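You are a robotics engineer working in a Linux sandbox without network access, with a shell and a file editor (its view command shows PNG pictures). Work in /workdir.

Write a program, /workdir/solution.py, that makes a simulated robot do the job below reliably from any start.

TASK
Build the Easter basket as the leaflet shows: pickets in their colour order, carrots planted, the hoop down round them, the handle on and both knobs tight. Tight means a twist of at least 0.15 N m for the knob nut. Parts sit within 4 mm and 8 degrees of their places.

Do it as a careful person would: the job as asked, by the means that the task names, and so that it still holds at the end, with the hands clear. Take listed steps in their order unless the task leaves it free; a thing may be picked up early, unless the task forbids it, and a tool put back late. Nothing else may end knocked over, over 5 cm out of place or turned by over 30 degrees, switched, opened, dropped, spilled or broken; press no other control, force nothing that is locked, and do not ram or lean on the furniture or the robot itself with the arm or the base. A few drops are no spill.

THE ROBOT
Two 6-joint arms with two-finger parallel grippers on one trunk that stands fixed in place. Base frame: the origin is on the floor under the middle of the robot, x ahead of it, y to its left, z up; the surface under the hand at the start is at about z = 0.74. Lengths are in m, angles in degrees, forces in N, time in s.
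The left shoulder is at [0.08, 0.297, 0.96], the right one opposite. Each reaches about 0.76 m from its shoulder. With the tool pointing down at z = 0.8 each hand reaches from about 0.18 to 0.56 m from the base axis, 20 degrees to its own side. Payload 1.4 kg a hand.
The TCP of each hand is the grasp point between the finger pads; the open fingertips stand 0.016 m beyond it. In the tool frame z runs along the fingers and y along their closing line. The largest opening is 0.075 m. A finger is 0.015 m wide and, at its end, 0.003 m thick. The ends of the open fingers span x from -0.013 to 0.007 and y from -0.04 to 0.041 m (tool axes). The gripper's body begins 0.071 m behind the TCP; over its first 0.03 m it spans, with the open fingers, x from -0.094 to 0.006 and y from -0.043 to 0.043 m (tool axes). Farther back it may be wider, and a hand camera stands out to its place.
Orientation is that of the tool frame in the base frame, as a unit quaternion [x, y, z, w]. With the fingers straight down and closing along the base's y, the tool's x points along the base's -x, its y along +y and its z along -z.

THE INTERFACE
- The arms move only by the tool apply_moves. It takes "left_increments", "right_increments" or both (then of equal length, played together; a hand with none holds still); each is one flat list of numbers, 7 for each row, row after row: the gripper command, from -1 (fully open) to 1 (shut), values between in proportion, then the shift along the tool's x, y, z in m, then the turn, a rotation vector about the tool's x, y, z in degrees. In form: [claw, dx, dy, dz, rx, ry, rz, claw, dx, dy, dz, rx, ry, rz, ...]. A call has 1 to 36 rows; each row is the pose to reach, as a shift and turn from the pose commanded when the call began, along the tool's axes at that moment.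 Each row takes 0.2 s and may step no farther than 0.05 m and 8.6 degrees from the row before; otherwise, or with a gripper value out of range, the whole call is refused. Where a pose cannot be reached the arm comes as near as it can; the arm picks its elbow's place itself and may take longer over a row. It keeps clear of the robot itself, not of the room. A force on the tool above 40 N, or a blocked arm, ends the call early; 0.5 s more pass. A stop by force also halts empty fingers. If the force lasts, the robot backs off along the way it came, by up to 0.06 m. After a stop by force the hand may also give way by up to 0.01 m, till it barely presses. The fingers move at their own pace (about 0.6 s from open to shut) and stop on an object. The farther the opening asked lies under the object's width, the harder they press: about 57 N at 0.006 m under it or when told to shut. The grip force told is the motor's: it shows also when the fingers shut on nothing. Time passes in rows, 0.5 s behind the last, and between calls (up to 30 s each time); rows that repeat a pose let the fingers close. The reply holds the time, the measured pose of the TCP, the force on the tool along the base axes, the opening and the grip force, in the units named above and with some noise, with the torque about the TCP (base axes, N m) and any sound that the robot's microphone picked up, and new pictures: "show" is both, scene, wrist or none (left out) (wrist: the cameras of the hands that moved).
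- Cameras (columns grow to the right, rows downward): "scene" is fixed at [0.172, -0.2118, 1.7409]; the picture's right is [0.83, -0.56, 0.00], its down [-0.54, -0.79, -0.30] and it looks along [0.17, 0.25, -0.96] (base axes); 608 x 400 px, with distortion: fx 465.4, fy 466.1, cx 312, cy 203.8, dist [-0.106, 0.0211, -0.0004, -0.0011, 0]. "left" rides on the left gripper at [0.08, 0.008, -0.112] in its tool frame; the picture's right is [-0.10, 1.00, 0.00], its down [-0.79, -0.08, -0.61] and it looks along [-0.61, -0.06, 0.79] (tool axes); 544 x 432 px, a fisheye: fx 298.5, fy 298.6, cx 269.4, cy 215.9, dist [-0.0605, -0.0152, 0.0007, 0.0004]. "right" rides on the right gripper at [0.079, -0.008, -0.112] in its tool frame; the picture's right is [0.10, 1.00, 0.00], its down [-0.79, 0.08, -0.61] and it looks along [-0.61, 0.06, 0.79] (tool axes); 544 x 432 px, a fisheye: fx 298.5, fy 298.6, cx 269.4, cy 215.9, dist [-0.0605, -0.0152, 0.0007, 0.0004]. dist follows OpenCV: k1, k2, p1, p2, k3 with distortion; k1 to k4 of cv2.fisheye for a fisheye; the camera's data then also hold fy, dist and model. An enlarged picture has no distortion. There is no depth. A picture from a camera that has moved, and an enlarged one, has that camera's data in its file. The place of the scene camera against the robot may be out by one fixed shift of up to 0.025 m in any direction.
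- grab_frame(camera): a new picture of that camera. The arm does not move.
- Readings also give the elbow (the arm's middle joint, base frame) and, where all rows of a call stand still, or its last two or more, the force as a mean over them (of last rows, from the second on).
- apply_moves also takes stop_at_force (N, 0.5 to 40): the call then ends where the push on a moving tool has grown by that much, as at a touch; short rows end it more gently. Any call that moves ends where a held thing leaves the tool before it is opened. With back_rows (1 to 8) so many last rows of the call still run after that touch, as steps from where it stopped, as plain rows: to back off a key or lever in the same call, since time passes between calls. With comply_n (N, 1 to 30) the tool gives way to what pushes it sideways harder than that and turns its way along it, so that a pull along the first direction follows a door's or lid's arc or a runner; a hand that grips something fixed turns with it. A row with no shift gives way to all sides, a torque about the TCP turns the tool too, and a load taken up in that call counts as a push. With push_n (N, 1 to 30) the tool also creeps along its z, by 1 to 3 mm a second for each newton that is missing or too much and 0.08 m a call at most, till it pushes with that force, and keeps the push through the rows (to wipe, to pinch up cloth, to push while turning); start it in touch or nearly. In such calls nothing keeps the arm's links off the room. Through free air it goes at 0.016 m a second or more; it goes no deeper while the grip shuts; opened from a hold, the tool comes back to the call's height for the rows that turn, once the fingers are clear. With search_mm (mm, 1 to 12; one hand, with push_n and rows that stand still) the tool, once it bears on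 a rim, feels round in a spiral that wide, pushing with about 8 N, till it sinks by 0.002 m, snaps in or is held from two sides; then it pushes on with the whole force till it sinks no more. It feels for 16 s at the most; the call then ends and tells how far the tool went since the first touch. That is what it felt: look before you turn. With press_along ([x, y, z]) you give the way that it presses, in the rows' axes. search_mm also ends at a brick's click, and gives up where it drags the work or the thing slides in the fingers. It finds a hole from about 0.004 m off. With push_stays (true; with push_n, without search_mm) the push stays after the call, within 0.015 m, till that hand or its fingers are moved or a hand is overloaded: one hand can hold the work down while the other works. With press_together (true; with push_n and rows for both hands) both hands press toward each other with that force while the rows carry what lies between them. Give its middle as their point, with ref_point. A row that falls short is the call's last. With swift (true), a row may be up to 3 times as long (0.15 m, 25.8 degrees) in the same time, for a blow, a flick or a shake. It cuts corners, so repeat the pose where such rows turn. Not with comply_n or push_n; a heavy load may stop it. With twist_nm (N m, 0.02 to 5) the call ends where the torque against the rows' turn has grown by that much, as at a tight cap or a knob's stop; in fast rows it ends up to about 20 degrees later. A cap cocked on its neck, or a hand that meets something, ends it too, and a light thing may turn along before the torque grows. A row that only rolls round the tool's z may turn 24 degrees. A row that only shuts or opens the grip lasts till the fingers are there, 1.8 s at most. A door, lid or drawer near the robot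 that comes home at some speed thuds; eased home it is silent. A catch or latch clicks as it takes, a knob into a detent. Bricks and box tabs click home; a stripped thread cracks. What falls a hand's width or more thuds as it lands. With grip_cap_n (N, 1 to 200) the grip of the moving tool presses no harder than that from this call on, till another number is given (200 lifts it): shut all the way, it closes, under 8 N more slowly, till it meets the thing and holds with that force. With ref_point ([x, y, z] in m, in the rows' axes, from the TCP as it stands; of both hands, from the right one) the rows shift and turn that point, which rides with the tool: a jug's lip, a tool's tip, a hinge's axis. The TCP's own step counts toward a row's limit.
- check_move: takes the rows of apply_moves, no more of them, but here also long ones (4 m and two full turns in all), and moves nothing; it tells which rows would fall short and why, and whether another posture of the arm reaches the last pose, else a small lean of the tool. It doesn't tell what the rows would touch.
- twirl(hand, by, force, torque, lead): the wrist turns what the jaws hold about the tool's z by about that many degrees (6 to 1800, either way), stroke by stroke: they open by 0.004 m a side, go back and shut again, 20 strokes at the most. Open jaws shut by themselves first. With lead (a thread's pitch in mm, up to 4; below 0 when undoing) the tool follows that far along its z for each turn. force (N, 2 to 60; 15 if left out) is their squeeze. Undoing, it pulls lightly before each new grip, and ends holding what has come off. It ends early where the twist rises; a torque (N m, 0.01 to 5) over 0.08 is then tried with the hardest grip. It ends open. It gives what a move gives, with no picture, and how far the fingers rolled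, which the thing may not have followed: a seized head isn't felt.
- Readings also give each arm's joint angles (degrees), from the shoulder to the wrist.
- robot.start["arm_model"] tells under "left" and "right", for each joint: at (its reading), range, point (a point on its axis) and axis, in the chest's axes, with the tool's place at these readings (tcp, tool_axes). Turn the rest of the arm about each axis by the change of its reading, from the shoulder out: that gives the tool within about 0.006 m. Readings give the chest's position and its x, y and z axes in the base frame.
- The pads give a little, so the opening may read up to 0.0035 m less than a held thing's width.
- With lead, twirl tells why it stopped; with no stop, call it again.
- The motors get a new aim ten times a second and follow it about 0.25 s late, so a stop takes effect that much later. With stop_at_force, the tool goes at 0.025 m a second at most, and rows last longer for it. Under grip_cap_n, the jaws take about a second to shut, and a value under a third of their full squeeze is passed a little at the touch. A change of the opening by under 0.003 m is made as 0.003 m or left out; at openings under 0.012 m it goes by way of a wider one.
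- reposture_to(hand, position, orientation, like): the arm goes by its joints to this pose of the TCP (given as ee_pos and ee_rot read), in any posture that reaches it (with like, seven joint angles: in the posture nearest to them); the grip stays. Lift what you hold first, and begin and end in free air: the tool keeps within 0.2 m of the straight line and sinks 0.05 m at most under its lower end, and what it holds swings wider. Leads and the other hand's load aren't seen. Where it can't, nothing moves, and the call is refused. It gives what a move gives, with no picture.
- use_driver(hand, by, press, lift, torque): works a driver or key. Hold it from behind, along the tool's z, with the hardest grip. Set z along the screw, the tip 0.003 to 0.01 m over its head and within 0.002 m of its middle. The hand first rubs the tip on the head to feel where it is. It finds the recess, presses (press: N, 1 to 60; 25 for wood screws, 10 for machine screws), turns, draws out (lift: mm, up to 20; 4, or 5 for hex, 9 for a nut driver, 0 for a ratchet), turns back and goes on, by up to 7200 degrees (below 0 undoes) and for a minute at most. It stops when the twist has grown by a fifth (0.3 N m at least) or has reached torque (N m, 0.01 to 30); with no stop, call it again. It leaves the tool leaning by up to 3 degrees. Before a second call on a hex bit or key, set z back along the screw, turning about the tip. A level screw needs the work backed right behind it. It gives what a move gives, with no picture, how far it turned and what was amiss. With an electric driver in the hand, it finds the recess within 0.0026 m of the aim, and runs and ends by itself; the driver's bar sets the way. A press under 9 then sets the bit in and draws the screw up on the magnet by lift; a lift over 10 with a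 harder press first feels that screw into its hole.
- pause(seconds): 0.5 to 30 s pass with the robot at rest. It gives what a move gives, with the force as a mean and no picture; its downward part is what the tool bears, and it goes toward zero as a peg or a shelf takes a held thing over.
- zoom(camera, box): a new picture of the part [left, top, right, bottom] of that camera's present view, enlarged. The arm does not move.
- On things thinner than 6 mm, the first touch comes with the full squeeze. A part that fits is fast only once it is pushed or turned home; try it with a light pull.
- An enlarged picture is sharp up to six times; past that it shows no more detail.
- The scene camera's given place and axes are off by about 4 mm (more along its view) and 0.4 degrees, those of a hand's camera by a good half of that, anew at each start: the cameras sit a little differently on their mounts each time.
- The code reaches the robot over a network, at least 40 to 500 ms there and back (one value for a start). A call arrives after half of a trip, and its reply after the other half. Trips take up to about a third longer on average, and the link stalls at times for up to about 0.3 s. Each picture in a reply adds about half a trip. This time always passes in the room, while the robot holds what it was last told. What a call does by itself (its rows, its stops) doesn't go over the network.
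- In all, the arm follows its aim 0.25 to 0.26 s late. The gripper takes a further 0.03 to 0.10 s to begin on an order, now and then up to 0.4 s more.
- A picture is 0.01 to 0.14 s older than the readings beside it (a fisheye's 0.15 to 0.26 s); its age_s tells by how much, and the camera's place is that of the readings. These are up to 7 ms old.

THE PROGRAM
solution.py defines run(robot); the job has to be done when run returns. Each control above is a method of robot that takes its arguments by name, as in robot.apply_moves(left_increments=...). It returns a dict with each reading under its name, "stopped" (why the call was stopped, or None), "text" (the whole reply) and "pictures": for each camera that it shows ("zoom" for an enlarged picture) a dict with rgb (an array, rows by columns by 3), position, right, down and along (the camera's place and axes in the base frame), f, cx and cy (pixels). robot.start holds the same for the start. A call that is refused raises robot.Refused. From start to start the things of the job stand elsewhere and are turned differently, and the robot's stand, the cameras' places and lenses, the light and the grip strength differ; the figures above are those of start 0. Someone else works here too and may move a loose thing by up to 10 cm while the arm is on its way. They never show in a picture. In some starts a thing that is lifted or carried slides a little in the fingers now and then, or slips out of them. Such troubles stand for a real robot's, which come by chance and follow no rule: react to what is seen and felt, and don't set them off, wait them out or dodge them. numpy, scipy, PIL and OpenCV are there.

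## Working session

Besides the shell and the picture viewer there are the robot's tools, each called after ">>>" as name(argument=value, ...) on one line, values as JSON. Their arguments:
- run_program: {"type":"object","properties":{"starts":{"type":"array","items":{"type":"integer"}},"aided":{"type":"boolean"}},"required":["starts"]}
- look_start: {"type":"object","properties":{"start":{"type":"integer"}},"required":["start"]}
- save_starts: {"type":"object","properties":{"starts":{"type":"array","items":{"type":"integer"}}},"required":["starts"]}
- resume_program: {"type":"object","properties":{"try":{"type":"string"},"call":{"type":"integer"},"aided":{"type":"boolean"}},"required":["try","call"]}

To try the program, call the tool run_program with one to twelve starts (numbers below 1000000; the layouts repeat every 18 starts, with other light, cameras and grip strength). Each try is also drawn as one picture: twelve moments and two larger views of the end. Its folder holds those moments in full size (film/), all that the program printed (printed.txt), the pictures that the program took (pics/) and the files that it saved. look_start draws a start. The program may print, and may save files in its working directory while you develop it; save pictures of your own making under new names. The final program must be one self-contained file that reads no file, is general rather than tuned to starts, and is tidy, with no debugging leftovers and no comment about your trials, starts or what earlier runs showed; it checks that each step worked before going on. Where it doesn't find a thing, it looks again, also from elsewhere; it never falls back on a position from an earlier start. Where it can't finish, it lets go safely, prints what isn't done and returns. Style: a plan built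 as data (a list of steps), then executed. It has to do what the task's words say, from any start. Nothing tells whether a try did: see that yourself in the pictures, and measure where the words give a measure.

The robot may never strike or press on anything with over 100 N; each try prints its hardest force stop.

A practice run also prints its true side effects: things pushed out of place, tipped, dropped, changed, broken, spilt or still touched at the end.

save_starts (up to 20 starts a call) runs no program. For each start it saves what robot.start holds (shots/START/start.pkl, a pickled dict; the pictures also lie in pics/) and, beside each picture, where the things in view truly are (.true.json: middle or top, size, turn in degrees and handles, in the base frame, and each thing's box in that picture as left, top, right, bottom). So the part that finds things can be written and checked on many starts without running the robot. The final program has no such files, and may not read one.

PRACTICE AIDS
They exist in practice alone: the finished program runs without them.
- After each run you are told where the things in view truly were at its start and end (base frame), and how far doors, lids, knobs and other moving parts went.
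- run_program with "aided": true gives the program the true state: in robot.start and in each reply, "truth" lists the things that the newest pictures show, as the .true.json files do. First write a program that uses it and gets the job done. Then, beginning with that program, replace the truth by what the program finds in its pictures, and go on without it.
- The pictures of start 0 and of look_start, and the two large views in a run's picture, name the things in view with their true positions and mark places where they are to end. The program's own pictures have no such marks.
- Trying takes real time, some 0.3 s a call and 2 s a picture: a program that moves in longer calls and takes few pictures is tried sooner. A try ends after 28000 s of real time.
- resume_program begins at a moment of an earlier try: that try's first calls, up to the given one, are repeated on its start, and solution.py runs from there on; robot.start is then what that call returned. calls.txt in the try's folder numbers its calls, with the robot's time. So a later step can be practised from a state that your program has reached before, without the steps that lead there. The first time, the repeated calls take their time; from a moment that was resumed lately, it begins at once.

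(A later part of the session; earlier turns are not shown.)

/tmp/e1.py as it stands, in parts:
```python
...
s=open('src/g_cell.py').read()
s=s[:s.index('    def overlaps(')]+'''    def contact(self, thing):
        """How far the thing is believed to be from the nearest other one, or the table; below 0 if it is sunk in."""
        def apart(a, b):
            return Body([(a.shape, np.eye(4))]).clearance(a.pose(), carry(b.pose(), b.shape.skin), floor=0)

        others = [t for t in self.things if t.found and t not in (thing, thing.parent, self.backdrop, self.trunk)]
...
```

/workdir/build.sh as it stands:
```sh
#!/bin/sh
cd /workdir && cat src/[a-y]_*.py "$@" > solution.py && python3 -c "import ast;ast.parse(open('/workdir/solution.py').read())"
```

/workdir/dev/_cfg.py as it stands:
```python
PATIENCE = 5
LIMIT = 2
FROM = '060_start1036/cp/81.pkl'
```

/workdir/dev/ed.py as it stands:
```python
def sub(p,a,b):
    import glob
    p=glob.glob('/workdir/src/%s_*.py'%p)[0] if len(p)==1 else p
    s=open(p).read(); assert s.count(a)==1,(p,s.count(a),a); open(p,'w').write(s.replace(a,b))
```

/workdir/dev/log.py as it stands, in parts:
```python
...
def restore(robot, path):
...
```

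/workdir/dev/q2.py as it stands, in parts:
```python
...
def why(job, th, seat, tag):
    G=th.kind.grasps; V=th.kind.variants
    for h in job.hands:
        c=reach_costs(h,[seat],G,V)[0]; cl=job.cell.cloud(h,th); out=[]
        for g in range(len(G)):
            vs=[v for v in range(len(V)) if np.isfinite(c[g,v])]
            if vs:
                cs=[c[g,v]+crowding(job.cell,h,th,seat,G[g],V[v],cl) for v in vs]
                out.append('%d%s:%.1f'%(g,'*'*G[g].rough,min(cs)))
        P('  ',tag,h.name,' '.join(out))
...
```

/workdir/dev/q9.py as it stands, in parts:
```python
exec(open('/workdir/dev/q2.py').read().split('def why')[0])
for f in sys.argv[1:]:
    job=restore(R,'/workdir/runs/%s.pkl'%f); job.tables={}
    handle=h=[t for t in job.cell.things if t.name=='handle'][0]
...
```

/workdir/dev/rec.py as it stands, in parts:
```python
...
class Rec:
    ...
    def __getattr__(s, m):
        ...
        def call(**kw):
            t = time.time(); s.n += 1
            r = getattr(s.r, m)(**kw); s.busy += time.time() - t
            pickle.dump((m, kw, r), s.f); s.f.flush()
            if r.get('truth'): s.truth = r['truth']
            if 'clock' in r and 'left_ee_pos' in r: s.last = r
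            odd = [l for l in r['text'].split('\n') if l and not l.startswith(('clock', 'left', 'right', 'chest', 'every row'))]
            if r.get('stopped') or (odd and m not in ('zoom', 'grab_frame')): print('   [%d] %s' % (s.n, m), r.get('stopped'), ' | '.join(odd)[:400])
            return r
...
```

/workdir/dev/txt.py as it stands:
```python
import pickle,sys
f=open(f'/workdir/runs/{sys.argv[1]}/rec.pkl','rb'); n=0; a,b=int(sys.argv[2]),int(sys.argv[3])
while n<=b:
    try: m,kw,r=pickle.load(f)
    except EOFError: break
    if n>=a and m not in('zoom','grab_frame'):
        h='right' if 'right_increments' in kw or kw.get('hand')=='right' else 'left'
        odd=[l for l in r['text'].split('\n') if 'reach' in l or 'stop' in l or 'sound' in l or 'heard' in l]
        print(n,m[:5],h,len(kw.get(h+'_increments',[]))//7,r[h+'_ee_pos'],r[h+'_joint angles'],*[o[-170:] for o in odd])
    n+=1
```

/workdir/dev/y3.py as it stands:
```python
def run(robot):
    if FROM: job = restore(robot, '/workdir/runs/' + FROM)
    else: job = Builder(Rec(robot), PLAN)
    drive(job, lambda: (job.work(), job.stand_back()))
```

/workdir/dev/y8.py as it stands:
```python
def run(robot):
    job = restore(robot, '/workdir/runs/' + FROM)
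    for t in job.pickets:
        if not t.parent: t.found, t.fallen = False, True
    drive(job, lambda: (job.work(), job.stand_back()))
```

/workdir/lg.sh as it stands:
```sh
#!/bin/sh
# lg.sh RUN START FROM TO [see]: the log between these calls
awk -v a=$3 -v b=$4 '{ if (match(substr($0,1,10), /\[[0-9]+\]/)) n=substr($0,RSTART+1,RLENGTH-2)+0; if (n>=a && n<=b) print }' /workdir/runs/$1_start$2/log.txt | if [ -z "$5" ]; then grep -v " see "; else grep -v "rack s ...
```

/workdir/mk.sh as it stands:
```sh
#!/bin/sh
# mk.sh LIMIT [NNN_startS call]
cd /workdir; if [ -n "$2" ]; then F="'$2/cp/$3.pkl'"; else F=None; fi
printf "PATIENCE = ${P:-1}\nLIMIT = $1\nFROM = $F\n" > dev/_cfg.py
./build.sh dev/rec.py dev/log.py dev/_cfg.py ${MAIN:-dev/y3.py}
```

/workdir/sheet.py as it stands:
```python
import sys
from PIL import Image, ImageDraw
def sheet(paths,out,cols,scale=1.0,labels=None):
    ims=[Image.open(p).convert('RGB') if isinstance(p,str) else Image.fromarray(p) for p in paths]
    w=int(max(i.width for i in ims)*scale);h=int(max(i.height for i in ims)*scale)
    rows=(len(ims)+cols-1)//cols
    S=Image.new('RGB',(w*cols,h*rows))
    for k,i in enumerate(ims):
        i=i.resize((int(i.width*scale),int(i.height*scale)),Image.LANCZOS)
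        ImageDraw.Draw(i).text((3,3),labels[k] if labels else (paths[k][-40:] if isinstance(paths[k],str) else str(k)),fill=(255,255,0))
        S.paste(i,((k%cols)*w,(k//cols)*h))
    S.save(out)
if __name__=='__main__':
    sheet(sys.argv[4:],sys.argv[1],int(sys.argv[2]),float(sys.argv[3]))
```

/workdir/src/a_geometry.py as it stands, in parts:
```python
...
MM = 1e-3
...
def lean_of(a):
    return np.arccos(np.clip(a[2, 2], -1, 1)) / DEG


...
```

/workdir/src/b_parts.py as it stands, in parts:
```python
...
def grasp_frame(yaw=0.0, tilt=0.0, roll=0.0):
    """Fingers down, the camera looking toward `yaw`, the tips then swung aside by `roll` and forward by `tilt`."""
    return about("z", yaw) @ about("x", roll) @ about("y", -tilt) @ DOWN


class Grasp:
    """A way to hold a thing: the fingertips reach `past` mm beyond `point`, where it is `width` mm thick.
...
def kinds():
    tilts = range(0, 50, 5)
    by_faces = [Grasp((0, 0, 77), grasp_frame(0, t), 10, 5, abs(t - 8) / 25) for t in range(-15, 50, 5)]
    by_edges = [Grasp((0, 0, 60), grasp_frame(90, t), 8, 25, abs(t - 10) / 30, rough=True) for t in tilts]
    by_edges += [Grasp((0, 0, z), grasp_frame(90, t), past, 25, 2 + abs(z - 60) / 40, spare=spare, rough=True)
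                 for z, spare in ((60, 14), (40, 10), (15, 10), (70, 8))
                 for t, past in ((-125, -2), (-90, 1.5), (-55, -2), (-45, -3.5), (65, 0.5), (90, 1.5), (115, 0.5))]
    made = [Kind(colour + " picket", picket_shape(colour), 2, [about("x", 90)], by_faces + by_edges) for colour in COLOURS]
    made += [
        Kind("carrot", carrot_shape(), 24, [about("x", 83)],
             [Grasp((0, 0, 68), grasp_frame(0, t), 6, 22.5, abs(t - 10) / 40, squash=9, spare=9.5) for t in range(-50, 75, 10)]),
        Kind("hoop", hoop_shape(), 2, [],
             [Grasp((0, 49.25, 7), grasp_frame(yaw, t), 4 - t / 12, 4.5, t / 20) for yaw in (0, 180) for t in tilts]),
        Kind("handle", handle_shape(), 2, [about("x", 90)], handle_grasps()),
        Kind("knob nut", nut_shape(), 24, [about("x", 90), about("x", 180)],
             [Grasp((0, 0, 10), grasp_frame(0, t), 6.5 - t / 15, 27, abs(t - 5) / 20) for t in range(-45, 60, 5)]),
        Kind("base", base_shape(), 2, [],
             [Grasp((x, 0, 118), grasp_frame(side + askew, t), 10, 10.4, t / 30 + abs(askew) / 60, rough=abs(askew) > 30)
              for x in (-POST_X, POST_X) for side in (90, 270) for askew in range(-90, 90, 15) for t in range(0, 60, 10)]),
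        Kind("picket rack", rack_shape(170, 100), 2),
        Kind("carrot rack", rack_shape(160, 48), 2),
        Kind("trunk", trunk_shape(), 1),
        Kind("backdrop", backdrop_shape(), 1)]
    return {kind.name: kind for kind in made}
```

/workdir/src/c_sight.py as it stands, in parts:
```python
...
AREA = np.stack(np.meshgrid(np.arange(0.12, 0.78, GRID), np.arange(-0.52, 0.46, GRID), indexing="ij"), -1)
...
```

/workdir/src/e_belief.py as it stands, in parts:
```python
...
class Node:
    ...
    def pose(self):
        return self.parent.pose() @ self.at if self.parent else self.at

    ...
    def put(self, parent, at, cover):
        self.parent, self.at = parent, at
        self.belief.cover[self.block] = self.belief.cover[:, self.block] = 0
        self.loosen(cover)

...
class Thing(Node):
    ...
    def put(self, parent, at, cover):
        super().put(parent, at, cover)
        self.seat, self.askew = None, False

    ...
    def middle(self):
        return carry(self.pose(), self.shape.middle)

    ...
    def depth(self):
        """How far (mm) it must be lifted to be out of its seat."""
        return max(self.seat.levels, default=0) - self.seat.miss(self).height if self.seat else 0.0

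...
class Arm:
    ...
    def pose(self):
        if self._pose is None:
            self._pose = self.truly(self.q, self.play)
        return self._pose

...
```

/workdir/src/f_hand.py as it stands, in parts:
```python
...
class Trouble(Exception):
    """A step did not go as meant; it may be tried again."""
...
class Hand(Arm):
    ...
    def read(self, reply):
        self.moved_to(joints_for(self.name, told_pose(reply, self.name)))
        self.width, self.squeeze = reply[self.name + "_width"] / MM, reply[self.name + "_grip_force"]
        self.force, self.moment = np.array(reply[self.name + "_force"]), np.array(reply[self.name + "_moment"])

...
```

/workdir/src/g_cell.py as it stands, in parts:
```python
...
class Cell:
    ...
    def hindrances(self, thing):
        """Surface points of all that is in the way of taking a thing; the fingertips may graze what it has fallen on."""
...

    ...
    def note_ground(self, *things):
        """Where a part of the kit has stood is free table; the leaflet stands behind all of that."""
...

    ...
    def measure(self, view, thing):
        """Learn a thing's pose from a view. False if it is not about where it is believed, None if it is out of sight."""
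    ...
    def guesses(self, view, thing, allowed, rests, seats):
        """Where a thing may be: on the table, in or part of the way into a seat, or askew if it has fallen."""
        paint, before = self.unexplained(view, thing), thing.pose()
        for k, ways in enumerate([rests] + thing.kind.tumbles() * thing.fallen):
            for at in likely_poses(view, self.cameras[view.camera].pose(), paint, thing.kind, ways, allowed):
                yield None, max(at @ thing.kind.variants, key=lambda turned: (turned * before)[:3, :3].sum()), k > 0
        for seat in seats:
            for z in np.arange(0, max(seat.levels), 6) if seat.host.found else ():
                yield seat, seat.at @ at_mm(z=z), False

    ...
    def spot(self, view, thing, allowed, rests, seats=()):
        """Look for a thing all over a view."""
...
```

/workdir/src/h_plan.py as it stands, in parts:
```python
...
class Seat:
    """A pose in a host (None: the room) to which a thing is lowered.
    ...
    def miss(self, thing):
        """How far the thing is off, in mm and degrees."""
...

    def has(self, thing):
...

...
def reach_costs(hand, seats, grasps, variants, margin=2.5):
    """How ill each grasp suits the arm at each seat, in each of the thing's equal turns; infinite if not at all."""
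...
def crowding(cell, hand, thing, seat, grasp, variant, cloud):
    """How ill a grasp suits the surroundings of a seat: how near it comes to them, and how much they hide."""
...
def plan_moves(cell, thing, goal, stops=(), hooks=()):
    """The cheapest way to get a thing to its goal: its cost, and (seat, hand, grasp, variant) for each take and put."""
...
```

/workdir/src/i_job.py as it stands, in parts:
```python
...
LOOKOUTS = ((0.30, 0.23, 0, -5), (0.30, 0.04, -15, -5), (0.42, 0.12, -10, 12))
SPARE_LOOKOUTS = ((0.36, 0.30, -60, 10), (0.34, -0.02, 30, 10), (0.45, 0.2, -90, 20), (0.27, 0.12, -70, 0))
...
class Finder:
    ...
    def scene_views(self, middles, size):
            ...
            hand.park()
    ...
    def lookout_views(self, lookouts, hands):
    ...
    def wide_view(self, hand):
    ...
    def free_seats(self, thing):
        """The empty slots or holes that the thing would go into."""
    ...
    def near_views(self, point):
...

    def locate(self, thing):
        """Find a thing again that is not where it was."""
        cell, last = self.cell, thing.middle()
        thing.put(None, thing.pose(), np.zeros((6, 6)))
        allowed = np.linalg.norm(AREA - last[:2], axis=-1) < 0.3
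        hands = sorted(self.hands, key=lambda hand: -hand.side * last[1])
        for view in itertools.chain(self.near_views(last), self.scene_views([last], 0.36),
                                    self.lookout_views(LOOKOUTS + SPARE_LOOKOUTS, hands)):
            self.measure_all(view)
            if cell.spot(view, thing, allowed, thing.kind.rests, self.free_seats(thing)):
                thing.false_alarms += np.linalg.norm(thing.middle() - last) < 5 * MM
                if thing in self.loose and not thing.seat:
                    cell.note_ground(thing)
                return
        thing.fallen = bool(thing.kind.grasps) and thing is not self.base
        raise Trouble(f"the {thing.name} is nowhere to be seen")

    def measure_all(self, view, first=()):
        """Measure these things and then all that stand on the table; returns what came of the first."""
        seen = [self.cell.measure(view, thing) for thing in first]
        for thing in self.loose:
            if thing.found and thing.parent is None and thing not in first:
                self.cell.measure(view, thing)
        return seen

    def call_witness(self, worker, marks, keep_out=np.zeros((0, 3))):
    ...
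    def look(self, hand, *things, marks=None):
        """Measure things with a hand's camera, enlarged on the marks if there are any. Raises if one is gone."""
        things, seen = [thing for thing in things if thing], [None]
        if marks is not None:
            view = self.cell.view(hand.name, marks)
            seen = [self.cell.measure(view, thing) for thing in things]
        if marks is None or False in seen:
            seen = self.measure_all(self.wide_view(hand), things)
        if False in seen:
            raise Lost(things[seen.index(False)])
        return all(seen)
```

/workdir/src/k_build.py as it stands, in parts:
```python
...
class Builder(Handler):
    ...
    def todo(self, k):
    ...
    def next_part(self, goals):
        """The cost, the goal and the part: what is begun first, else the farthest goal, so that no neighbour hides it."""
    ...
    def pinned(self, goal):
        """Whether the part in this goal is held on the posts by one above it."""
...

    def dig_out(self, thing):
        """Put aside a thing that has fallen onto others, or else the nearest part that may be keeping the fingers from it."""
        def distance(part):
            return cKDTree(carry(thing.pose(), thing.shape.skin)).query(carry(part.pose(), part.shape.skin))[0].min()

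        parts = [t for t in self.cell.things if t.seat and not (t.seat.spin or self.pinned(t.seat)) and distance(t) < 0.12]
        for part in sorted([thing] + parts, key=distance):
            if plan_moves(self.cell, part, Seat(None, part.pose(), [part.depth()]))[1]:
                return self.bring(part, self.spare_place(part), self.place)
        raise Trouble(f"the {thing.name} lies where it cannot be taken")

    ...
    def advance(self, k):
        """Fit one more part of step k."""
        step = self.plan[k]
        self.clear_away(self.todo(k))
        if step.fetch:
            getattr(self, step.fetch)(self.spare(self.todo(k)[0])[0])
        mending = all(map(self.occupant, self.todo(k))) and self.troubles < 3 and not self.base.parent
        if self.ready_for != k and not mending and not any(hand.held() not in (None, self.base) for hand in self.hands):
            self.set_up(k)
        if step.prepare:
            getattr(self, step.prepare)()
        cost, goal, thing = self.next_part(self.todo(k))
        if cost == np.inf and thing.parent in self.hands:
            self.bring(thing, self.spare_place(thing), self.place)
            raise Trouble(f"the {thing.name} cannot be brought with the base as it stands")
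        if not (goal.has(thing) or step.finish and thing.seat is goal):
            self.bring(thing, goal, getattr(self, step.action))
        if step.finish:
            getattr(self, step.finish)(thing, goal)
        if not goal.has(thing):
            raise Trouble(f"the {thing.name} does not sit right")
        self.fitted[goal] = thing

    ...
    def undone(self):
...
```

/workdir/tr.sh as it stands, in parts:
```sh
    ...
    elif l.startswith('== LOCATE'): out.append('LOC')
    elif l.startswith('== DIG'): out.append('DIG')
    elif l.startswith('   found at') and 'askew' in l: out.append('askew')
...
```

```bash
cd /workdir && ./lg.sh 062 1036 0 82 see | head -40; python3 sheet.py v/a.png 1 0.8 runs/062_start1036/ov/082.jpg
```

```text
== LOCATE blue picket [0.47 -0.003 0.785]
 [82] see s base share 0.92/0.93 n 491 moved [0. -0.1 0. -0. 0.1 0.]
 [82] see s hoop share 0.99/0.99 n 548 moved [-0. 0. 0.1 0. -0. -0.]
 [82] see s handle share 0.98/0.98 n 264 moved [-0.1 0.1 0. -0. -0. -0.]
 [82] see s knob nut share 1.00/1.00 n 78 moved [-0.1 -0.1 -0. 0. -0. 0.]
 [82] see s blue picket share 0.79/0.79 n 68 moved [-6.1 -3.4 1.9 -2.7 9. 22.8]
 [82] see s blue picket share 0.92/0.92 n 20 moved [-2.6 -1.2 0.2 -0.2 0.9 10.8]
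 [82] see s blue picket share 0.01/0.02 n 69 moved [-0.9 -5.1 -1. -12.6 0.4 24.5]
 [82] see s blue picket share 0.60/0.60 n 96 moved [10.3 -5.1 5.3 -20.5 -15.9 -10.2]
 [82] see s blue picket share 0.94/0.94 n 20 moved [-3.8 -0.1 0.2 0.9 1.8 11.9]
 [82] see s blue picket share 0.82/0.82 n 20 moved [33. 0.6 28.3 6. -32.6 -7.7]
 [82] see s blue picket share 0.56/0.56 n 115 moved [-4.3 -5.9 5.6 -22.8 2.4 -1.7]
 [82] see s blue picket share 0.05/0.05 n 36 moved [-0. -0.4 0. -4.8 0.4 0.3]
 [82] see s blue picket share 0.05/0.05 n 37 moved [-0. -0.2 0. -5.4 0.3 0.2]
 [82] see s blue picket share 0.05/0.05 n 40 moved [-0. 0. -0.3 -6. 0.1 -0.1]
 [82] see s blue picket share 1.00/1.00 n 25 moved [-0.2 -0.1 0. 1.3 -8.7 -1.2]
 [82] see s blue picket share 1.00/1.00 n 27 moved [-0.3 0. 0.9 0.7 -9. -1.5]
 [82] see s blue picket share 0.01/0.01 n 96 moved [0.4 0.2 0. 2.4 7.2 0.3]
 [82] see s blue picket share 0.00/0.00 n 74 moved [0.4 0.1 1.3 2. 6.7 0.3]
 [82] see s blue picket share 0.00/0.00 n 73 moved [-0.1 -0.1 0. 2.8 -1.4 -0.]
 [82] see s blue picket share 0.00/0.00 n 77 moved [-0.1 -0.1 0.3 2.3 -0.8 -0.]
 [82] see s blue picket share 0.00/0.00 n 121 moved [0.1 -0. 0. 0.5 -1.4 -0.]
 [82] see s blue picket share 0.02/0.02 n 76 moved [0.1 -0. 0.2 0.2 -3.7 -0.]
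 [82] see s blue picket share 0.00/0.00 n 27 moved [0. 0. -0. -2.4 0.3 -0.]
 [82] see s blue picket share 0.00/0.00 n 27 moved [0. 0. -0.4 -3.3 0.2 -0.]
 [82] see s blue picket share 0.01/0.01 n 73 moved [0.1 -0. 0. 1.5 -4.2 -0.]
 [82] see s blue picket share 0.01/0.01 n 77 moved [0. 0. -0.1 0.4 -3.1 0.]
 [82] see s blue picket share 0.01/0.01 n 71 moved [-0.1 -0. -0. -0.9 -6.5 -0.1]
 [82] see s blue picket share 0.00/0.00 n 128 moved [-0.1 0. -0.2 -1.4 -3.9 0.]
 found at [0.45 -0.003 0.792] lean 9 low 4.8
CHECKPOINT 82 fitted 1 real 4
Trying again: no way to bring the blue picket.
CHECKPOINT 82 fitted 1 real 19
Trying again: no way to bring the blue picket.
CHECKPOINT 82 fitted 1 real 35
Trying again: no way to bring the blue picket.
CHECKPOINT 82 fitted 1 real 51
Trying again: no way to bring the blue picket.
CHECKPOINT 82 fitted 1 real 67
Trying again: no way to bring the blue picket.
```

View /workdir/v/a.png

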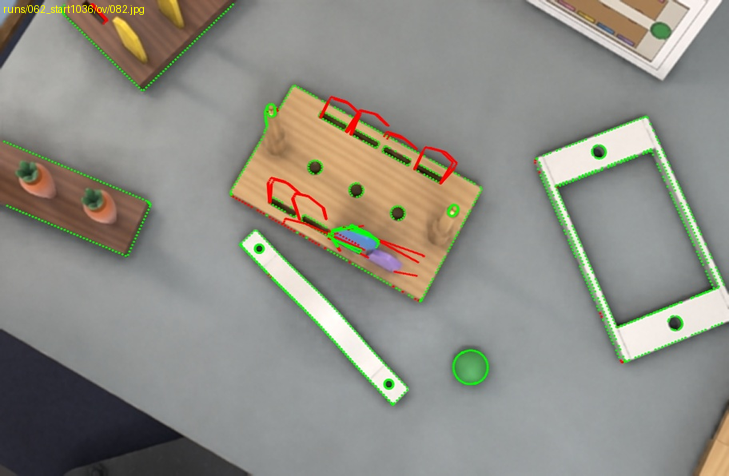

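```bash
cd /workdir && cat > dev/q10.py <<'EOF'
exec(open('/workdir/dev/q2.py').read().split('def why')[0])
def why(job, th, seat, tag, cl=None):
    G=th.kind.grasps; V=th.kind.variants
    for h in job.hands:
        c=reach_costs(h,[seat],G,V)[0]; cl=job.cell.hindrances(th); out=[]
        for g in range(len(G)):
            vs=[v for v in range(len(V)) if np.isfinite(c[g,v])]
            if vs:
                cs=[c[g,v]+crowding(job.cell,h,th,seat,G[g],V[v],cl) for v in vs]
                out.append('%d%s:%.1f'%(g,'*'*G[g].rough,min(cs)))
        P('  ',tag,h.name,' '.join(out))
job=restore(R,'/workdir/runs/%s.pkl'%sys.argv[1])
for t in job.cell.things:
    if t.fallen or t.askew:
        P(t.name,t.middle(),'lean',lean_of(t.pose()),'seat',t.seat and (job.goals.index(t.seat) if t.seat in job.goals else 'rack', np.round(t.seat.miss(t),1)),'askew',t.askew)
        why(job,t,Seat(None,t.pose(),[t.depth()]),'from')
k=min(job.undone()); c,g,t=job.next_part(job.todo(k)); P(c,job.goals.index(g),t.name,t.middle()); why(job,t,g,'to')
EOF
python3 dev/q10.py 062_start1036/cp/82
```

```text
blue picket [ 0.45  -0.003  0.792] lean 8.637616031163097 seat (1, array([-0.2, -0.1,  0. ,  8.8, -1.3])) askew False
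   from left 7:inf 8:inf 9:inf 10:inf 11:inf 12:inf 16*:inf 17*:inf 18*:inf 19*:inf 20*:inf 21*:inf 22*:inf 27*:inf 34*:inf 48*:inf
   from right 3:inf 4:inf 5:inf 6:inf 7:inf 8:inf 9:inf 10:inf 11:inf 12:inf 13*:inf 14*:inf 15*:inf 16*:inf 17*:inf 18*:inf 19*:inf 20*:inf 21*:inf 22*:inf 27*:inf 34*:inf 48*:inf
inf 1 blue picket [ 0.45  -0.003  0.792]
   to left 4:3.9 5:0.8 6:0.6 7:0.6 8:0.7 9:0.9 10:1.1 11:1.3 12:1.5 14*:inf 15*:inf 16*:inf 17*:inf 18*:inf 19*:inf 20*:inf 21*:inf 22*:inf 27*:inf 34*:inf 48*:inf
   to right 4:6.7 5:3.9 6:3.5 7:3.8 8:4.2 9:4.5 10:6.5 11:inf 12:inf 14*:inf 15*:inf 16*:inf 17*:inf 18*:inf 19*:inf 20*:inf 21*:inf 22*:inf 27*:inf 34*:inf 48*:inf
```

```bash
cd /workdir && cat > /tmp/e3.py <<'EOF'
import sys; sys.path.insert(0,'dev')
from ed import sub
s=open('src/i_job.py').read()
a=s.index('    def locate(self'); b=s.index('    def measure_all(')
s=s[:a]+'''    def overhead_views(self, thing):
        for yaw in (-45, 45) if thing.fallen else ():
            x, y, _ = thing.middle()
            yield from self.lookout_views([(min(x, 0.52), abs(y), yaw, 0)], [self.hands[int(y < 0)]])

    def locate(self, thing):
        """Find a thing again that is not where it was; how a fallen one lies, a second view has to confirm."""
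        cell, last = self.cell, thing.middle()
        thing.put(None, thing.pose(), np.zeros((6, 6)))
        allowed = np.linalg.norm(AREA - last[:2], axis=-1) < 0.3
        hands = sorted(self.hands, key=lambda hand: -hand.side * last[1])
        for view in itertools.chain(self.near_views(last), self.scene_views([last], 0.36), self.overhead_views(thing),
                                    self.lookout_views(LOOKOUTS + SPARE_LOOKOUTS, hands)):
            self.measure_all(view)
            seen = thing.found and cell.measure(view, thing)
            if seen is False:
                thing.found = False
                cell.spot(view, thing, allowed, thing.kind.rests, self.free_seats(thing))
            if seen or thing.found and not thing.fallen:
                break
        if not thing.found:
            thing.fallen = bool(thing.kind.grasps) and thing is not self.base
            raise Trouble(f"the {thing.name} is nowhere to be seen")
        thing.false_alarms += np.linalg.norm(thing.middle() - last) < 5 * MM
        if thing in self.loose and not thing.seat:
            cell.note_ground(thing)

'''+s[b:]
open('src/i_job.py','w').write(s)
sub('i','''            self.measure_all(view)
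            seen = thing.found and cell.measure(view, thing)
''','''            self.measure_all(view, without=thing)
            seen = thing.found and cell.measure(view, thing)
''')
sub('i','''    def measure_all(self, view, first=()):
        """Measure these things and then all that stand on the table; returns what came of the first."""
        seen = [self.cell.measure(view, thing) for thing in first]
        for thing in self.loose:
            if thing.found and thing.parent is None and thing not in first:
                self.cell.measure(view, thing)
        return seen
''','''    def measure_rest(self, view, *known):
        """Measure all that stands on the table, but for these things."""
        for thing in self.loose:
            if thing.found and thing.parent is None and thing not in known:
                self.cell.measure(view, thing)
''')
sub('i','self.measure_all(view, without=thing)','self.measure_rest(view, thing)')
sub('i','''            seen = self.measure_all(self.wide_view(hand), things)
''','''            view = self.wide_view(hand)
            seen = [self.cell.measure(view, thing) for thing in things]
            self.measure_rest(view, *things)
''')
sub('g','np.arange(0, max(seat.levels), 6)','np.arange(0, max(seat.levels) + 1, 6)')
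sub('b','''    by_edges = [Grasp((0, 0, 60), grasp_frame(90, t), 8, 25''','''    by_faces += [Grasp((x, 0, 72), grasp_frame(0, t), 8, 5, 3, rough=True) for x in (-7, 7) for t in range(-15, 50, 15)]
    by_edges = [Grasp((0, 0, 60), grasp_frame(90, t), 8, 25''')
sub('k','''        if not (goal.has(thing) or step.finish and thing.seat is goal):
            self.bring''','''        if not (goal.has(thing) or step.finish and thing.seat is goal):
            if cost == np.inf and thing.fallen and not self.can_take(thing):
                return self.dig_out(thing)
            self.bring''')
sub('k','''            if plan_moves(self.cell, part, Seat(None, part.pose(), [part.depth()]))[1]:
''','''            if self.can_take(part):
''')
sub('k','''    def dig_out(self, thing):''','''    def can_take(self, thing):
        return bool(plan_moves(self.cell, thing, Seat(None, thing.pose(), [thing.depth()]))[1])

    def dig_out(self, thing):''')
sub('k','''parts = [t for t in self.cell.things if t.seat and not (t.seat.spin or self.pinned(t.seat)) and distance(t) < 0.12]
        for part in sorted([thing] + parts, key=distance):''','''parts = [t for t in self.cell.things if t is thing or t.seat and not (t.seat.spin or self.pinned(t.seat))]
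        for part in sorted((t for t in parts if distance(t) < 0.12), key=distance):''')
EOF
python3 /tmp/e3.py; grep -n "measure_all" src/*.py dev/*.py; P=5 MAIN=dev/y8.py ./mk.sh 2 060_start1036 81
```

```text
(no output)
```

>>> resume_program(try="060_start1036", call=81)

```text
start 1036: the program ran to its end; ended at 465 s after 138 calls; force stops 1, the hardest at 40 N; side effects: none; picture: runs/063_start1036/film.png
truly, at the start (base frame, m): basket base middle [0.545, 0.052, 0.816], turned -57.0 degrees; pink picket middle [0.604, 0.276, 0.791], turned -105.0 degrees; yellow picket middle [0.548, 0.237, 0.791], turned -105.0 degrees; blue picket middle [0.519, 0.299, 0.791], turned -105.0 degrees; lilac picket middle [0.647, 0.264, 0.791], turned -105.0 degrees; lilac picket middle [0.591, 0.226, 0.791], turned -105.0 degrees; blue picket middle [0.562, 0.287, 0.791], turned -105.0 degrees; yellow picket middle [0.506, 0.248, 0.791], turned -105.0 degrees; pink picket middle [0.633, 0.214, 0.791], turned -105.0 degrees; felt carrot middle [0.359, 0.303, 0.798], turned -83.0 degrees; felt carrot middle [0.366, 0.248, 0.798], turned -83.0 degrees; felt carrot middle [0.372, 0.192, 0.798], turned -83.0 degrees; basket hoop middle [0.575, -0.201, 0.747], turned 50.0 degrees; basket handle middle [0.389, -0.004, 0.757], turned 73.0 degrees; knob nut middle [0.307, -0.196, 0.752], turned 85.0 degrees; knob nut middle [0.411, -0.13, 0.752], turned -145.0 degrees
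truly, at the end (base frame, m): basket base middle [0.501, 0.005, 0.816], turned -94.0 degrees; pink picket middle [0.605, 0.276, 0.791], turned -105.0 degrees; yellow picket middle [0.549, 0.237, 0.791], turned -105.0 degrees; blue picket middle [0.458, -0.008, 0.792], turned -94.0 degrees; lilac picket middle [0.457, -0.039, 0.791], turned -94.0 degrees; lilac picket middle [0.389, -0.175, 0.742], turned -149.0 degrees; blue picket middle [0.562, 0.287, 0.791], turned -105.0 degrees; yellow picket middle [0.506, 0.248, 0.791], turned -105.0 degrees; pink picket middle [0.634, 0.214, 0.791], turned -105.0 degrees; felt carrot middle [0.359, 0.303, 0.798], turned -83.0 degrees; felt carrot middle [0.366, 0.248, 0.798], turned -83.0 degrees; felt carrot middle [0.372, 0.192, 0.798], turned -83.0 degrees; basket hoop middle [0.575, -0.201, 0.747], turned 50.0 degrees; basket handle middle [0.389, -0.004, 0.757], turned 73.0 degrees; knob nut middle [0.307, -0.196, 0.752], turned 85.0 degrees; knob nut middle [0.411, -0.13, 0.752], turned -145.0 degrees
fitted 2 calls 219 real 363 busy 279
```

```bash
cd /workdir && ./tr.sh 063; ./lg.sh 063 1036 0 120 | grep -v glide | head -40
```

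```text
063_start1036: LOC l:blue !!90(the left arm is held back.) l:blue !!96(the left arm stopped: stopped in row 3 (left hand): the force on t) r:blue !!112(the fingers missed the blue picket.) DIG r:lila* >stop+ l:blue* b2+ l:lila* >stop b1 l:lila b1+ | calls 219
== LOCATE blue picket [0.47 -0.003 0.785]
[83] t160 r travel [0.45 -0.003 0.97] err [2.1 1.1 0.8 -0.4 -0.7 -0.] F [-1.8 -1.1 0.4] w 75.0 0.1
 found at [0.45 0. 0.792] lean 9 low 5.4
CHECKPOINT 84 fitted 1 real 12
== TAKE left blue picket tilt 45 [0.448 0.007 0.747]
[85] t180 r travel [0.25 -0.45 1.] err [1.9 -0.7 0.4 0.3 0.3 0.1] F [-0.5 0.2 -1.4] w 75.0 0.1
[89] t189 l grip 19 F [-6.9 10.6 17.4] w 18.7 0.0
Trying again: the left arm is held back.
CHECKPOINT 90 fitted 1 real 43
== TAKE left blue picket tilt 45 [0.448 0.007 0.747]
[91] t214 l travel [0.455 0.02 0.856] err [-2.4 -16.7 -50.9 0.2 0.8 -1.] F [-3.6 2.1 1.7] w 19.0 0.1
 [93] apply_moves stopped in row 3 (left hand): the force on the tool passed its limit at 40 N (the readings are from after the stop); the c
 [94] apply_moves None stops so far: 1, the hardest at 40 N
 [95] apply_moves None stops so far: 1, the hardest at 40 N
[95] t218 l grip 19 F [0.9 -1.2 1.2] w 19.2 0.1
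 [96] apply_moves None stops so far: 1, the hardest at 40 N
Trying again: the left arm stopped: stopped in row 3 (left hand): the force on the tool passed its limit at 40 N (the readings are from afte
CHECKPOINT 96 fitted 1 real 78
== TAKE right blue picket tilt 15 [0.451 -0.006 0.747]
 [97] apply_moves None stops so far: 1, the hardest at 40 N
 [98] apply_moves None stops so far: 1, the hardest at 40 N
[98] t242 l travel [0.25 0.45 1.] err [-2.2 -1. 5.7 -0.2 0.7 0.5] F [1.7 1.5 1.2] w 19.2 0.1
 [99] apply_moves None stops so far: 1, the hardest at 40 N
[99] t243 r grip 19 F [0.1 0.2 0.5] w 19.2 0.0
 [100] apply_moves None stops so far: 1, the hardest at 40 N
[100] t250 r travel [0.474 -0.036 0.861] err [1.6 -2.6 -2.3 -0.6 -0.2 0.2] F [-4.2 -2.5 -0.8] w 19.2 0.1
 [102] apply_moves None stops so far: 1, the hardest at 40 N
 [104] apply_moves None stops so far: 1, the hardest at 40 N
 [106] apply_moves None stops so far: 1, the hardest at 40 N
 [108] apply_moves None stops so far: 1, the hardest at 40 N
 [109] apply_moves None stops so far: 1, the hardest at 40 N
[109] t263 r grip 0 F [5.4 0.2 3.9] w 0.0 37.3
 [110] apply_moves None stops so far: 1, the hardest at 40 N
 [111] apply_moves None stops so far: 1, the hardest at 40 N
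[111] t266 r grip 19 F [-0.6 0. 0.3] w 19.0 0.0
 [112] apply_moves None stops so far: 1, the hardest at 40 N
Trying again: the fingers missed the blue picket.
CHECKPOINT 112 fitted 1 real 118
CHECKPOINT 112 fitted 1 real 139
== DIG blue picket
```

```bash
cd /workdir && sed -i "s/'chest', 'every row'))\]/'chest', 'every row', 'stops so far'))]/" dev/rec.py; ./lg.sh 063 1036 83 96 see | grep -v "stops so far" | cut -c1-130 | head -50; python3 dev/txt.py 063_start1036 86 90 | cut -c1-200 | head -40; ls runs/063_start1036/ov | head -8
```

```text
[83] t160 r travel [0.45 -0.003 0.97] err [2.1 1.1 0.8 -0.4 -0.7 -0.] F [-1.8 -1.1 0.4] w 75.0 0.1
 [84] see r base share 0.92/0.93 n 518 moved [-1.6 -0.4 -1.5 -0.1 0.1 -0.2]
 [84] see r hoop share 0.93/0.94 n 242 moved [0.1 -0.1 -0.1 0. -0. 0.]
 [84] see r handle share 0.99/0.99 n 120 moved [0. 0. 0. -0. 0. -0.]
 [84] see r blue picket share 1.00/1.00 n 75 moved [2.9 1.3 1.7 1.3 -0.2 0.4]
 found at [0.45 0. 0.792] lean 9 low 5.4
CHECKPOINT 84 fitted 1 real 12
== TAKE left blue picket tilt 45 [0.448 0.007 0.747]
[85] t180 r travel [0.25 -0.45 1.] err [1.9 -0.7 0.4 0.3 0.3 0.1] F [-0.5 0.2 -1.4] w 75.0 0.1
[89] t189 l grip 19 F [-6.9 10.6 17.4] w 18.7 0.0
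[90] t191 l glide z63.7 err [-2.4 -21.7 -26.1 1. -1.1 -0.8] F [1.2 1.2 7.7] w 19.0 0.0
Trying again: the left arm is held back.
CHECKPOINT 90 fitted 1 real 43
== TAKE left blue picket tilt 45 [0.448 0.007 0.747]
[91] t214 l travel [0.455 0.02 0.856] err [-2.4 -16.7 -50.9 0.2 0.8 -1.] F [-3.6 2.1 1.7] w 19.0 0.1
 [92] see l base share 0.55/0.73 n 302 moved [-5. -3.1 1.6 0.1 0.5 1.2]
 [92] see l base share 0.98/0.99 n 304 moved [-11.3 -3.7 0.4 0.2 -0.3 1.9]
 [92] see l blue picket share 0.64/0.64 n 25 moved [-0.2 -0.8 -4.7 2.2 0.7 -2.1]
 [92] see l blue picket share 0.91/0.91 n 66 moved [-0.2 0.7 0. 7.5 -1.4 0.6]
 [92] see l hoop share 0.70/0.70 n 197 moved [-1.6 1.2 -0.7 0.1 0. -0.1]
 [92] see l hoop share 0.69/0.69 n 200 moved [-1. 1.8 -0.4 0.2 -0.1 1.4]
 [92] see l handle share 0.91/0.91 n 199 moved [-0.3 -0.2 -0.4 0.1 -0.1 -0.4]
 [92] see l knob nut share 1.00/1.00 n 28 moved [0.1 0. -0.1 0. 0. 0.]
 [92] see l knob nut share 1.00/1.00 n 74 moved [-0.3 -0.8 -1.1 0.1 -0.1 0.]
 [93] apply_moves stopped in row 3 (left hand): the force on the tool passed its limit at 40 N (the readings are from after the st
[95] t218 l grip 19 F [0.9 -1.2 1.2] w 19.2 0.1
[96] t220 l glide z66.5 err [-3.7 0.8 -1.8 0.5 0.6 -0.5] F [3.4 -2.2 -0.9] w 19.2 0.1
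Trying again: the left arm stopped: stopped in row 3 (left hand): the force on the tool passed its limit at 40 N (the readings are
CHECKPOINT 96 fitted 1 real 78
== TAKE right blue picket tilt 15 [0.451 -0.006 0.747]
86 apply left 1 [0.6159, 0.2722, 0.8486] [2.0, 53.6, 0.0, 58.3, 40.3, 83.5, -13.4] stops so far: 1, the hardest at 40 N
88 apply left 8 [0.6324, 0.2685, 0.8239] [2.3, 60.0, 0.0, 52.0, 40.0, 83.7, -13.3] stops so far: 1, the hardest at 40 N
90 apply left 5 [0.6438, 0.2658, 0.809] [2.5, 64.9, 0.0, 45.8, 41.1, 83.6, -13.2] stops so far: 1, the hardest at 40 N
082.jpg
084.jpg
092.jpg
101.jpg
103.jpg
105.jpg
107.jpg
114.jpg
```

```bash
cd /workdir && P=6 MAIN=dev/y9.py ./mk.sh 99
```

```text
(no output)
```

>>> run_program(starts=[1026,1033,1037,1040])

```text
start 1026: the program ran to its end; ended at 152 s after 87 calls; force stops 0; side effects: none; picture: runs/064_start1026/film.png
truly, at the start (base frame, m): basket base middle [0.502, -0.021, 0.816], turned 167.0 degrees; pink picket middle [0.472, 0.298, 0.791], turned -92.0 degrees; yellow picket middle [0.426, 0.248, 0.791], turned -92.0 degrees; blue picket middle [0.384, 0.301, 0.791], turned -92.0 degrees; lilac picket middle [0.516, 0.297, 0.791], turned -92.0 degrees; lilac picket middle [0.47, 0.246, 0.791], turned -92.0 degrees; blue picket middle [0.428, 0.3, 0.791], turned -92.0 degrees; yellow picket middle [0.382, 0.249, 0.791], turned -92.0 degrees; pink picket middle [0.514, 0.245, 0.791], turned -92.0 degrees; felt carrot middle [0.264, 0.226, 0.798], turned -96.0 degrees; felt carrot middle [0.258, 0.171, 0.798], turned -96.0 degrees; felt carrot middle [0.253, 0.115, 0.798], turned -96.0 degrees; basket hoop middle [0.487, -0.214, 0.747], turned -142.0 degrees;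 basket handle middle [0.332, -0.064, 0.757], turned 73.0 degrees; knob nut middle [0.299, -0.285, 0.752], turned -61.0 degrees; knob nut middle [0.382, 0.107, 0.752], turned 103.0 degrees
truly, at the end (base frame, m): basket base middle [0.466, 0.074, 0.816], turned -105.0 degrees; pink picket middle [0.472, 0.298, 0.791], turned -92.0 degrees; yellow picket middle [0.426, 0.248, 0.791], turned -92.0 degrees; blue picket middle [0.384, 0.301, 0.791], turned -92.0 degrees; lilac picket middle [0.31, 0.071, 0.742], turned -151.0 degrees; lilac picket middle [0.492, 0.246, 0.796], turned -92.0 degrees; blue picket middle [0.428, 0.3, 0.791], turned -92.0 degrees; yellow picket middle [0.383, 0.249, 0.791], turned -92.0 degrees; pink picket middle [0.516, 0.245, 0.791], turned -92.0 degrees; felt carrot middle [0.264, 0.226, 0.798], turned -96.0 degrees; felt carrot middle [0.258, 0.171, 0.798], turned -96.0 degrees; felt carrot middle [0.253, 0.115, 0.798], turned -96.0 degrees; basket hoop middle [0.487, -0.214, 0.747], turned -142.0 degrees; basket handle middle [0.332, -0.064, 0.757], turned 73.0 degrees; knob nut middle [0.299, -0.285, 0.752], turned -61.0 degrees; knob nut middle [0.382, 0.107, 0.752], turned 103.0 degrees
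fitted 0 calls 87 real 163 busy 123

start 1033: the program ran to its end; ended at 696 s after 359 calls; force stops 0; side effects: none; picture: runs/064_start1033/film.png
truly, at the start (base frame, m): basket base middle [0.477, 0.036, 0.816], turned -24.0 degrees; pink picket middle [0.486, 0.238, 0.791], turned -87.0 degrees; yellow picket middle [0.445, 0.183, 0.791], turned -87.0 degrees; blue picket middle [0.399, 0.233, 0.791], turned -87.0 degrees; lilac picket middle [0.53, 0.24, 0.791], turned -87.0 degrees; lilac picket middle [0.489, 0.186, 0.791], turned -87.0 degrees; blue picket middle [0.443, 0.235, 0.791], turned -87.0 degrees; yellow picket middle [0.402, 0.181, 0.791], turned -87.0 degrees; pink picket middle [0.533, 0.188, 0.791], turned -87.0 degrees; felt carrot middle [0.278, 0.198, 0.798], turned -68.0 degrees; felt carrot middle [0.299, 0.146, 0.798], turned -68.0 degrees; felt carrot middle [0.32, 0.094, 0.798], turned -68.0 degrees; basket hoop middle [0.491, -0.183, 0.747], turned 121.0 degrees; basket handle middle [0.281, -0.074, 0.757], turned -104.0 degrees; knob nut middle [0.291, -0.225, 0.752], turned 56.0 degrees; knob nut middle [0.361, -0.146, 0.752], turned -138.0 degrees
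truly, at the end (base frame, m): basket base middle [0.421, 0.029, 0.816], turned -105.0 degrees; pink picket middle [0.415, 0.106, 0.762], turned 167.0 degrees; yellow picket middle [0.378, 0.126, 0.756], turned 130.0 degrees; blue picket middle [0.446, 0.144, 0.763], turned -116.0 degrees; lilac picket middle [0.368, -0.004, 0.791], turned -106.0 degrees; lilac picket middle [0.483, 0.238, 0.791], turned -87.0 degrees; blue picket middle [0.441, 0.235, 0.791], turned -87.0 degrees; yellow picket middle [0.398, 0.232, 0.791], turned -86.0 degrees; pink picket middle [0.495, 0.236, 0.804], turned -89.0 degrees; felt carrot middle [0.278, 0.198, 0.798], turned -68.0 degrees; felt carrot middle [0.256, 0.475, 0.749], turned 140.0 degrees; felt carrot middle [0.32, 0.094, 0.798], turned -68.0 degrees; basket hoop middle [0.491, -0.183, 0.747], turned 121.0 degrees; basket handle middle [0.281, -0.074, 0.757], turned -104.0 degrees; knob nut middle [0.291, -0.225, 0.752], turned 56.0 degrees; knob nut middle [0.361, -0.146, 0.752], turned -138.0 degrees
fitted 2 calls 359 real 684 busy 574

start 1037: the program ran to its end; ended at 2044 s after 731 calls; force stops 0; side effects: none; picture: runs/064_start1037/film.png
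truly, at the start (base frame, m): basket base middle [0.522, 0.031, 0.816], turned -166.0 degrees; pink picket middle [0.533, 0.219, 0.791], turned -82.0 degrees; yellow picket middle [0.497, 0.162, 0.791], turned -82.0 degrees; blue picket middle [0.446, 0.206, 0.791], turned -82.0 degrees; lilac picket middle [0.577, 0.226, 0.791], turned -82.0 degrees; lilac picket middle [0.541, 0.168, 0.791], turned -82.0 degrees; blue picket middle [0.49, 0.213, 0.791], turned -82.0 degrees; yellow picket middle [0.454, 0.155, 0.791], turned -82.0 degrees; pink picket middle [0.585, 0.174, 0.791], turned -82.0 degrees; felt carrot middle [0.355, 0.256, 0.798], turned -90.0 degrees; felt carrot middle [0.355, 0.2, 0.798], turned -90.0 degrees; felt carrot middle [0.355, 0.144, 0.798], turned -90.0 degrees; basket hoop middle [0.475, -0.178, 0.747], turned 111.0 degrees; basket handle middle [0.333, -0.176, 0.757], turned 94.0 degrees; knob nut middle [0.618, -0.199, 0.752], turned 157.0 degrees; knob nut middle [0.311, 0.076, 0.752], turned -144.0 degrees
truly, at the end (base frame, m): basket base middle [0.412, 0.023, 0.816], turned -149.0 degrees; pink picket middle [0.394, -0.036, 0.791], turned 31.0 degrees; yellow picket middle [0.404, 0.066, 0.792], turned 32.0 degrees; blue picket middle [0.446, -0.004, 0.791], turned 31.0 degrees; lilac picket middle [0.453, 0.155, 0.791], turned -82.0 degrees; lilac picket middle [0.473, 0.012, 0.791], turned 31.0 degrees; blue picket middle [0.496, 0.161, 0.791], turned -82.0 degrees; yellow picket middle [0.421, -0.022, 0.791], turned 31.0 degrees; pink picket middle [0.43, 0.082, 0.792], turned -149.0 degrees; felt carrot middle [0.446, 0.044, 0.798], turned 151.0 degrees; felt carrot middle [0.378, 0.001, 0.798], turned -89.0 degrees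; felt carrot middle [0.411, 0.023, 0.798], turned 177.0 degrees; basket hoop middle [0.444, -0.107, 0.747], turned -152.0 degrees; basket handle middle [0.33, -0.177, 0.757], turned 95.0 degrees; knob nut middle [0.618, -0.199, 0.752], turned 157.0 degrees; knob nut middle [0.311, 0.076, 0.752], turned -144.0 degrees
fitted 6 calls 731 real 2243 busy 1297

start 1040: the program ran to its end; ended at 690 s after 340 calls; force stops 0; side effects: none; picture: runs/064_start1040/film.png
truly, at the start (base frame, m): basket base middle [0.454, -0.029, 0.816], turned 117.0 degrees; pink picket middle [0.465, 0.212, 0.791], turned -109.0 degrees; yellow picket middle [0.406, 0.177, 0.791], turned -109.0 degrees; blue picket middle [0.381, 0.241, 0.791], turned -109.0 degrees; lilac picket middle [0.506, 0.198, 0.791], turned -109.0 degrees; lilac picket middle [0.448, 0.163, 0.791], turned -109.0 degrees; blue picket middle [0.423, 0.226, 0.791], turned -109.0 degrees; yellow picket middle [0.365, 0.191, 0.791], turned -109.0 degrees; pink picket middle [0.49, 0.149, 0.791], turned -109.0 degrees; felt carrot middle [0.285, 0.22, 0.798], turned -105.0 degrees; felt carrot middle [0.27, 0.166, 0.798], turned -105.0 degrees; felt carrot middle [0.256, 0.112, 0.798], turned -105.0 degrees; basket hoop middle [0.448, -0.262, 0.747], turned 90.0 degrees; basket handle middle [0.296, -0.107, 0.757], turned -100.0 degrees; knob nut middle [0.207, -0.291, 0.752], turned -153.0 degrees; knob nut middle [0.293, 0.042, 0.752], turned 21.0 degrees
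truly, at the end (base frame, m): basket base middle [0.409, -0.018, 0.816], turned 105.0 degrees; pink picket middle [0.357, 0.016, 0.792], turned 105.0 degrees; yellow picket middle [0.361, -0.014, 0.792], turned -75.0 degrees; blue picket middle [0.381, 0.241, 0.791], turned -109.0 degrees; lilac picket middle [0.506, 0.198, 0.791], turned -109.0 degrees; lilac picket middle [0.378, -0.075, 0.791], turned 105.0 degrees; blue picket middle [0.369, -0.045, 0.791], turned -75.0 degrees; yellow picket middle [0.365, 0.191, 0.791], turned -109.0 degrees; pink picket middle [0.422, -0.044, 0.762], turned 97.0 degrees; felt carrot middle [0.413, -0.014, 0.798], turned 117.0 degrees; felt carrot middle [0.399, 0.021, 0.798], turned 139.0 degrees; felt carrot middle [0.384, -0.015, 0.803], turned 38.0 degrees; basket hoop middle [0.448, -0.262, 0.747], turned 90.0 degrees; basket handle middle [0.296, -0.107, 0.757], turned -100.0 degrees; knob nut middle [0.207, -0.291, 0.752], turned -153.0 degrees; knob nut middle [0.293, 0.042, 0.752], turned 21.0 degrees
fitted 6 calls 340 real 688 busy 559
```

```bash
cd /workdir; sed -i "s/    elif l.startswith('== DIG')/    elif l.startswith('== DROP'): out.append('DROP%d'%n)\n    elif l.startswith('== DIG')/" tr.sh; ./tr.sh 064
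```

```text
064_start1026: l:base >stop l:lila DROP50 !!52(injected drop.) LOC l:lila DROP67 !!67(injected drop.) LOC askew DIG l:lila* !!82(the lilac picket is not where it was.) LOC askew DIG !!87(no room for the pink picket.) DIG !!87(no room for the pink picket.) DIG !!87(no room for the pink picket.) | calls 87
064_start1033: l:base >stop l:lila b1+ l:blue+ l:yell+ l:pink+ nw l:carr DROP140 !!140(injected drop.) !!143(the left arm stopped: stopped in row 1 (left hand): the held thing) LOC askew DIG l:pink >stop DIG l:lila >stop nw DIG l:yell >stop DIG l:pink >stop DROP238 !!240(injected drop.) LOC DIG l:pink >stop DROP284 !!286(injected drop.) LOC askew DIG l:yell >stop DIG l:yell >stop DROP330 !!332(injected drop.) LOC DIG l:blue >stop DROP350 !!352(injected drop.) >stop | calls 359
064_start1037: l:base >stop l:lila+ l:blue b3+ l:yell b4+ l:pink b1+ nw l:carr+ l:carr b1+ nw !!214(the lilac picket is not where it was.) LOC r:lila nw+ l:carr nw !!275(the carrot is not where it was.) LOC N-8 !!294(the carrot does not sit right.) N-5 !!307(the carrot does not sit right.) N-4+ nw l:pink* b1+ l:yell nw+ l:blue nw+ l:lila >stop !!406(the left arm stopped: it fell short.) >stop !!414(the left arm stopped: it fell short.) >stop l:lila nw+ nw nw N4 N3 r:hoop DROP493 !!493(injected drop.) LOC !!537(the hoop is nowhere to be seen.) LOC !!574(the hoop is nowhere to be seen.) LOC !!611(the hoop is nowhere to be seen.) LOC !!648(the hoop is nowhere to be seen.) LOC askew DIG l:lila >stop b3 DIG l:blue >stop DIG l:blue !!730(the blue picket is not where it was.) | calls 731
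064_start1040: l:base >stop l:lila+ l:blue+ l:yell b1+ l:pink+ r:carr+ l:carr DROP178 !!178(injected drop.) LOC l:carr b1+ nw l:carr nw+ nw l:pink DROP257 !!257(injected drop.) LOC askew DIG r:carr >stop DROP282 !!282(injected drop.) LOC askew DIG l:pink* !!307(the pink picket is not where it was.) LOC askew DIG l:pink* !!320(out of reach.) DIG r:pink* !!334(no way to bring the pink picket.) !!334(no room for the pink picket.) | calls 340
```

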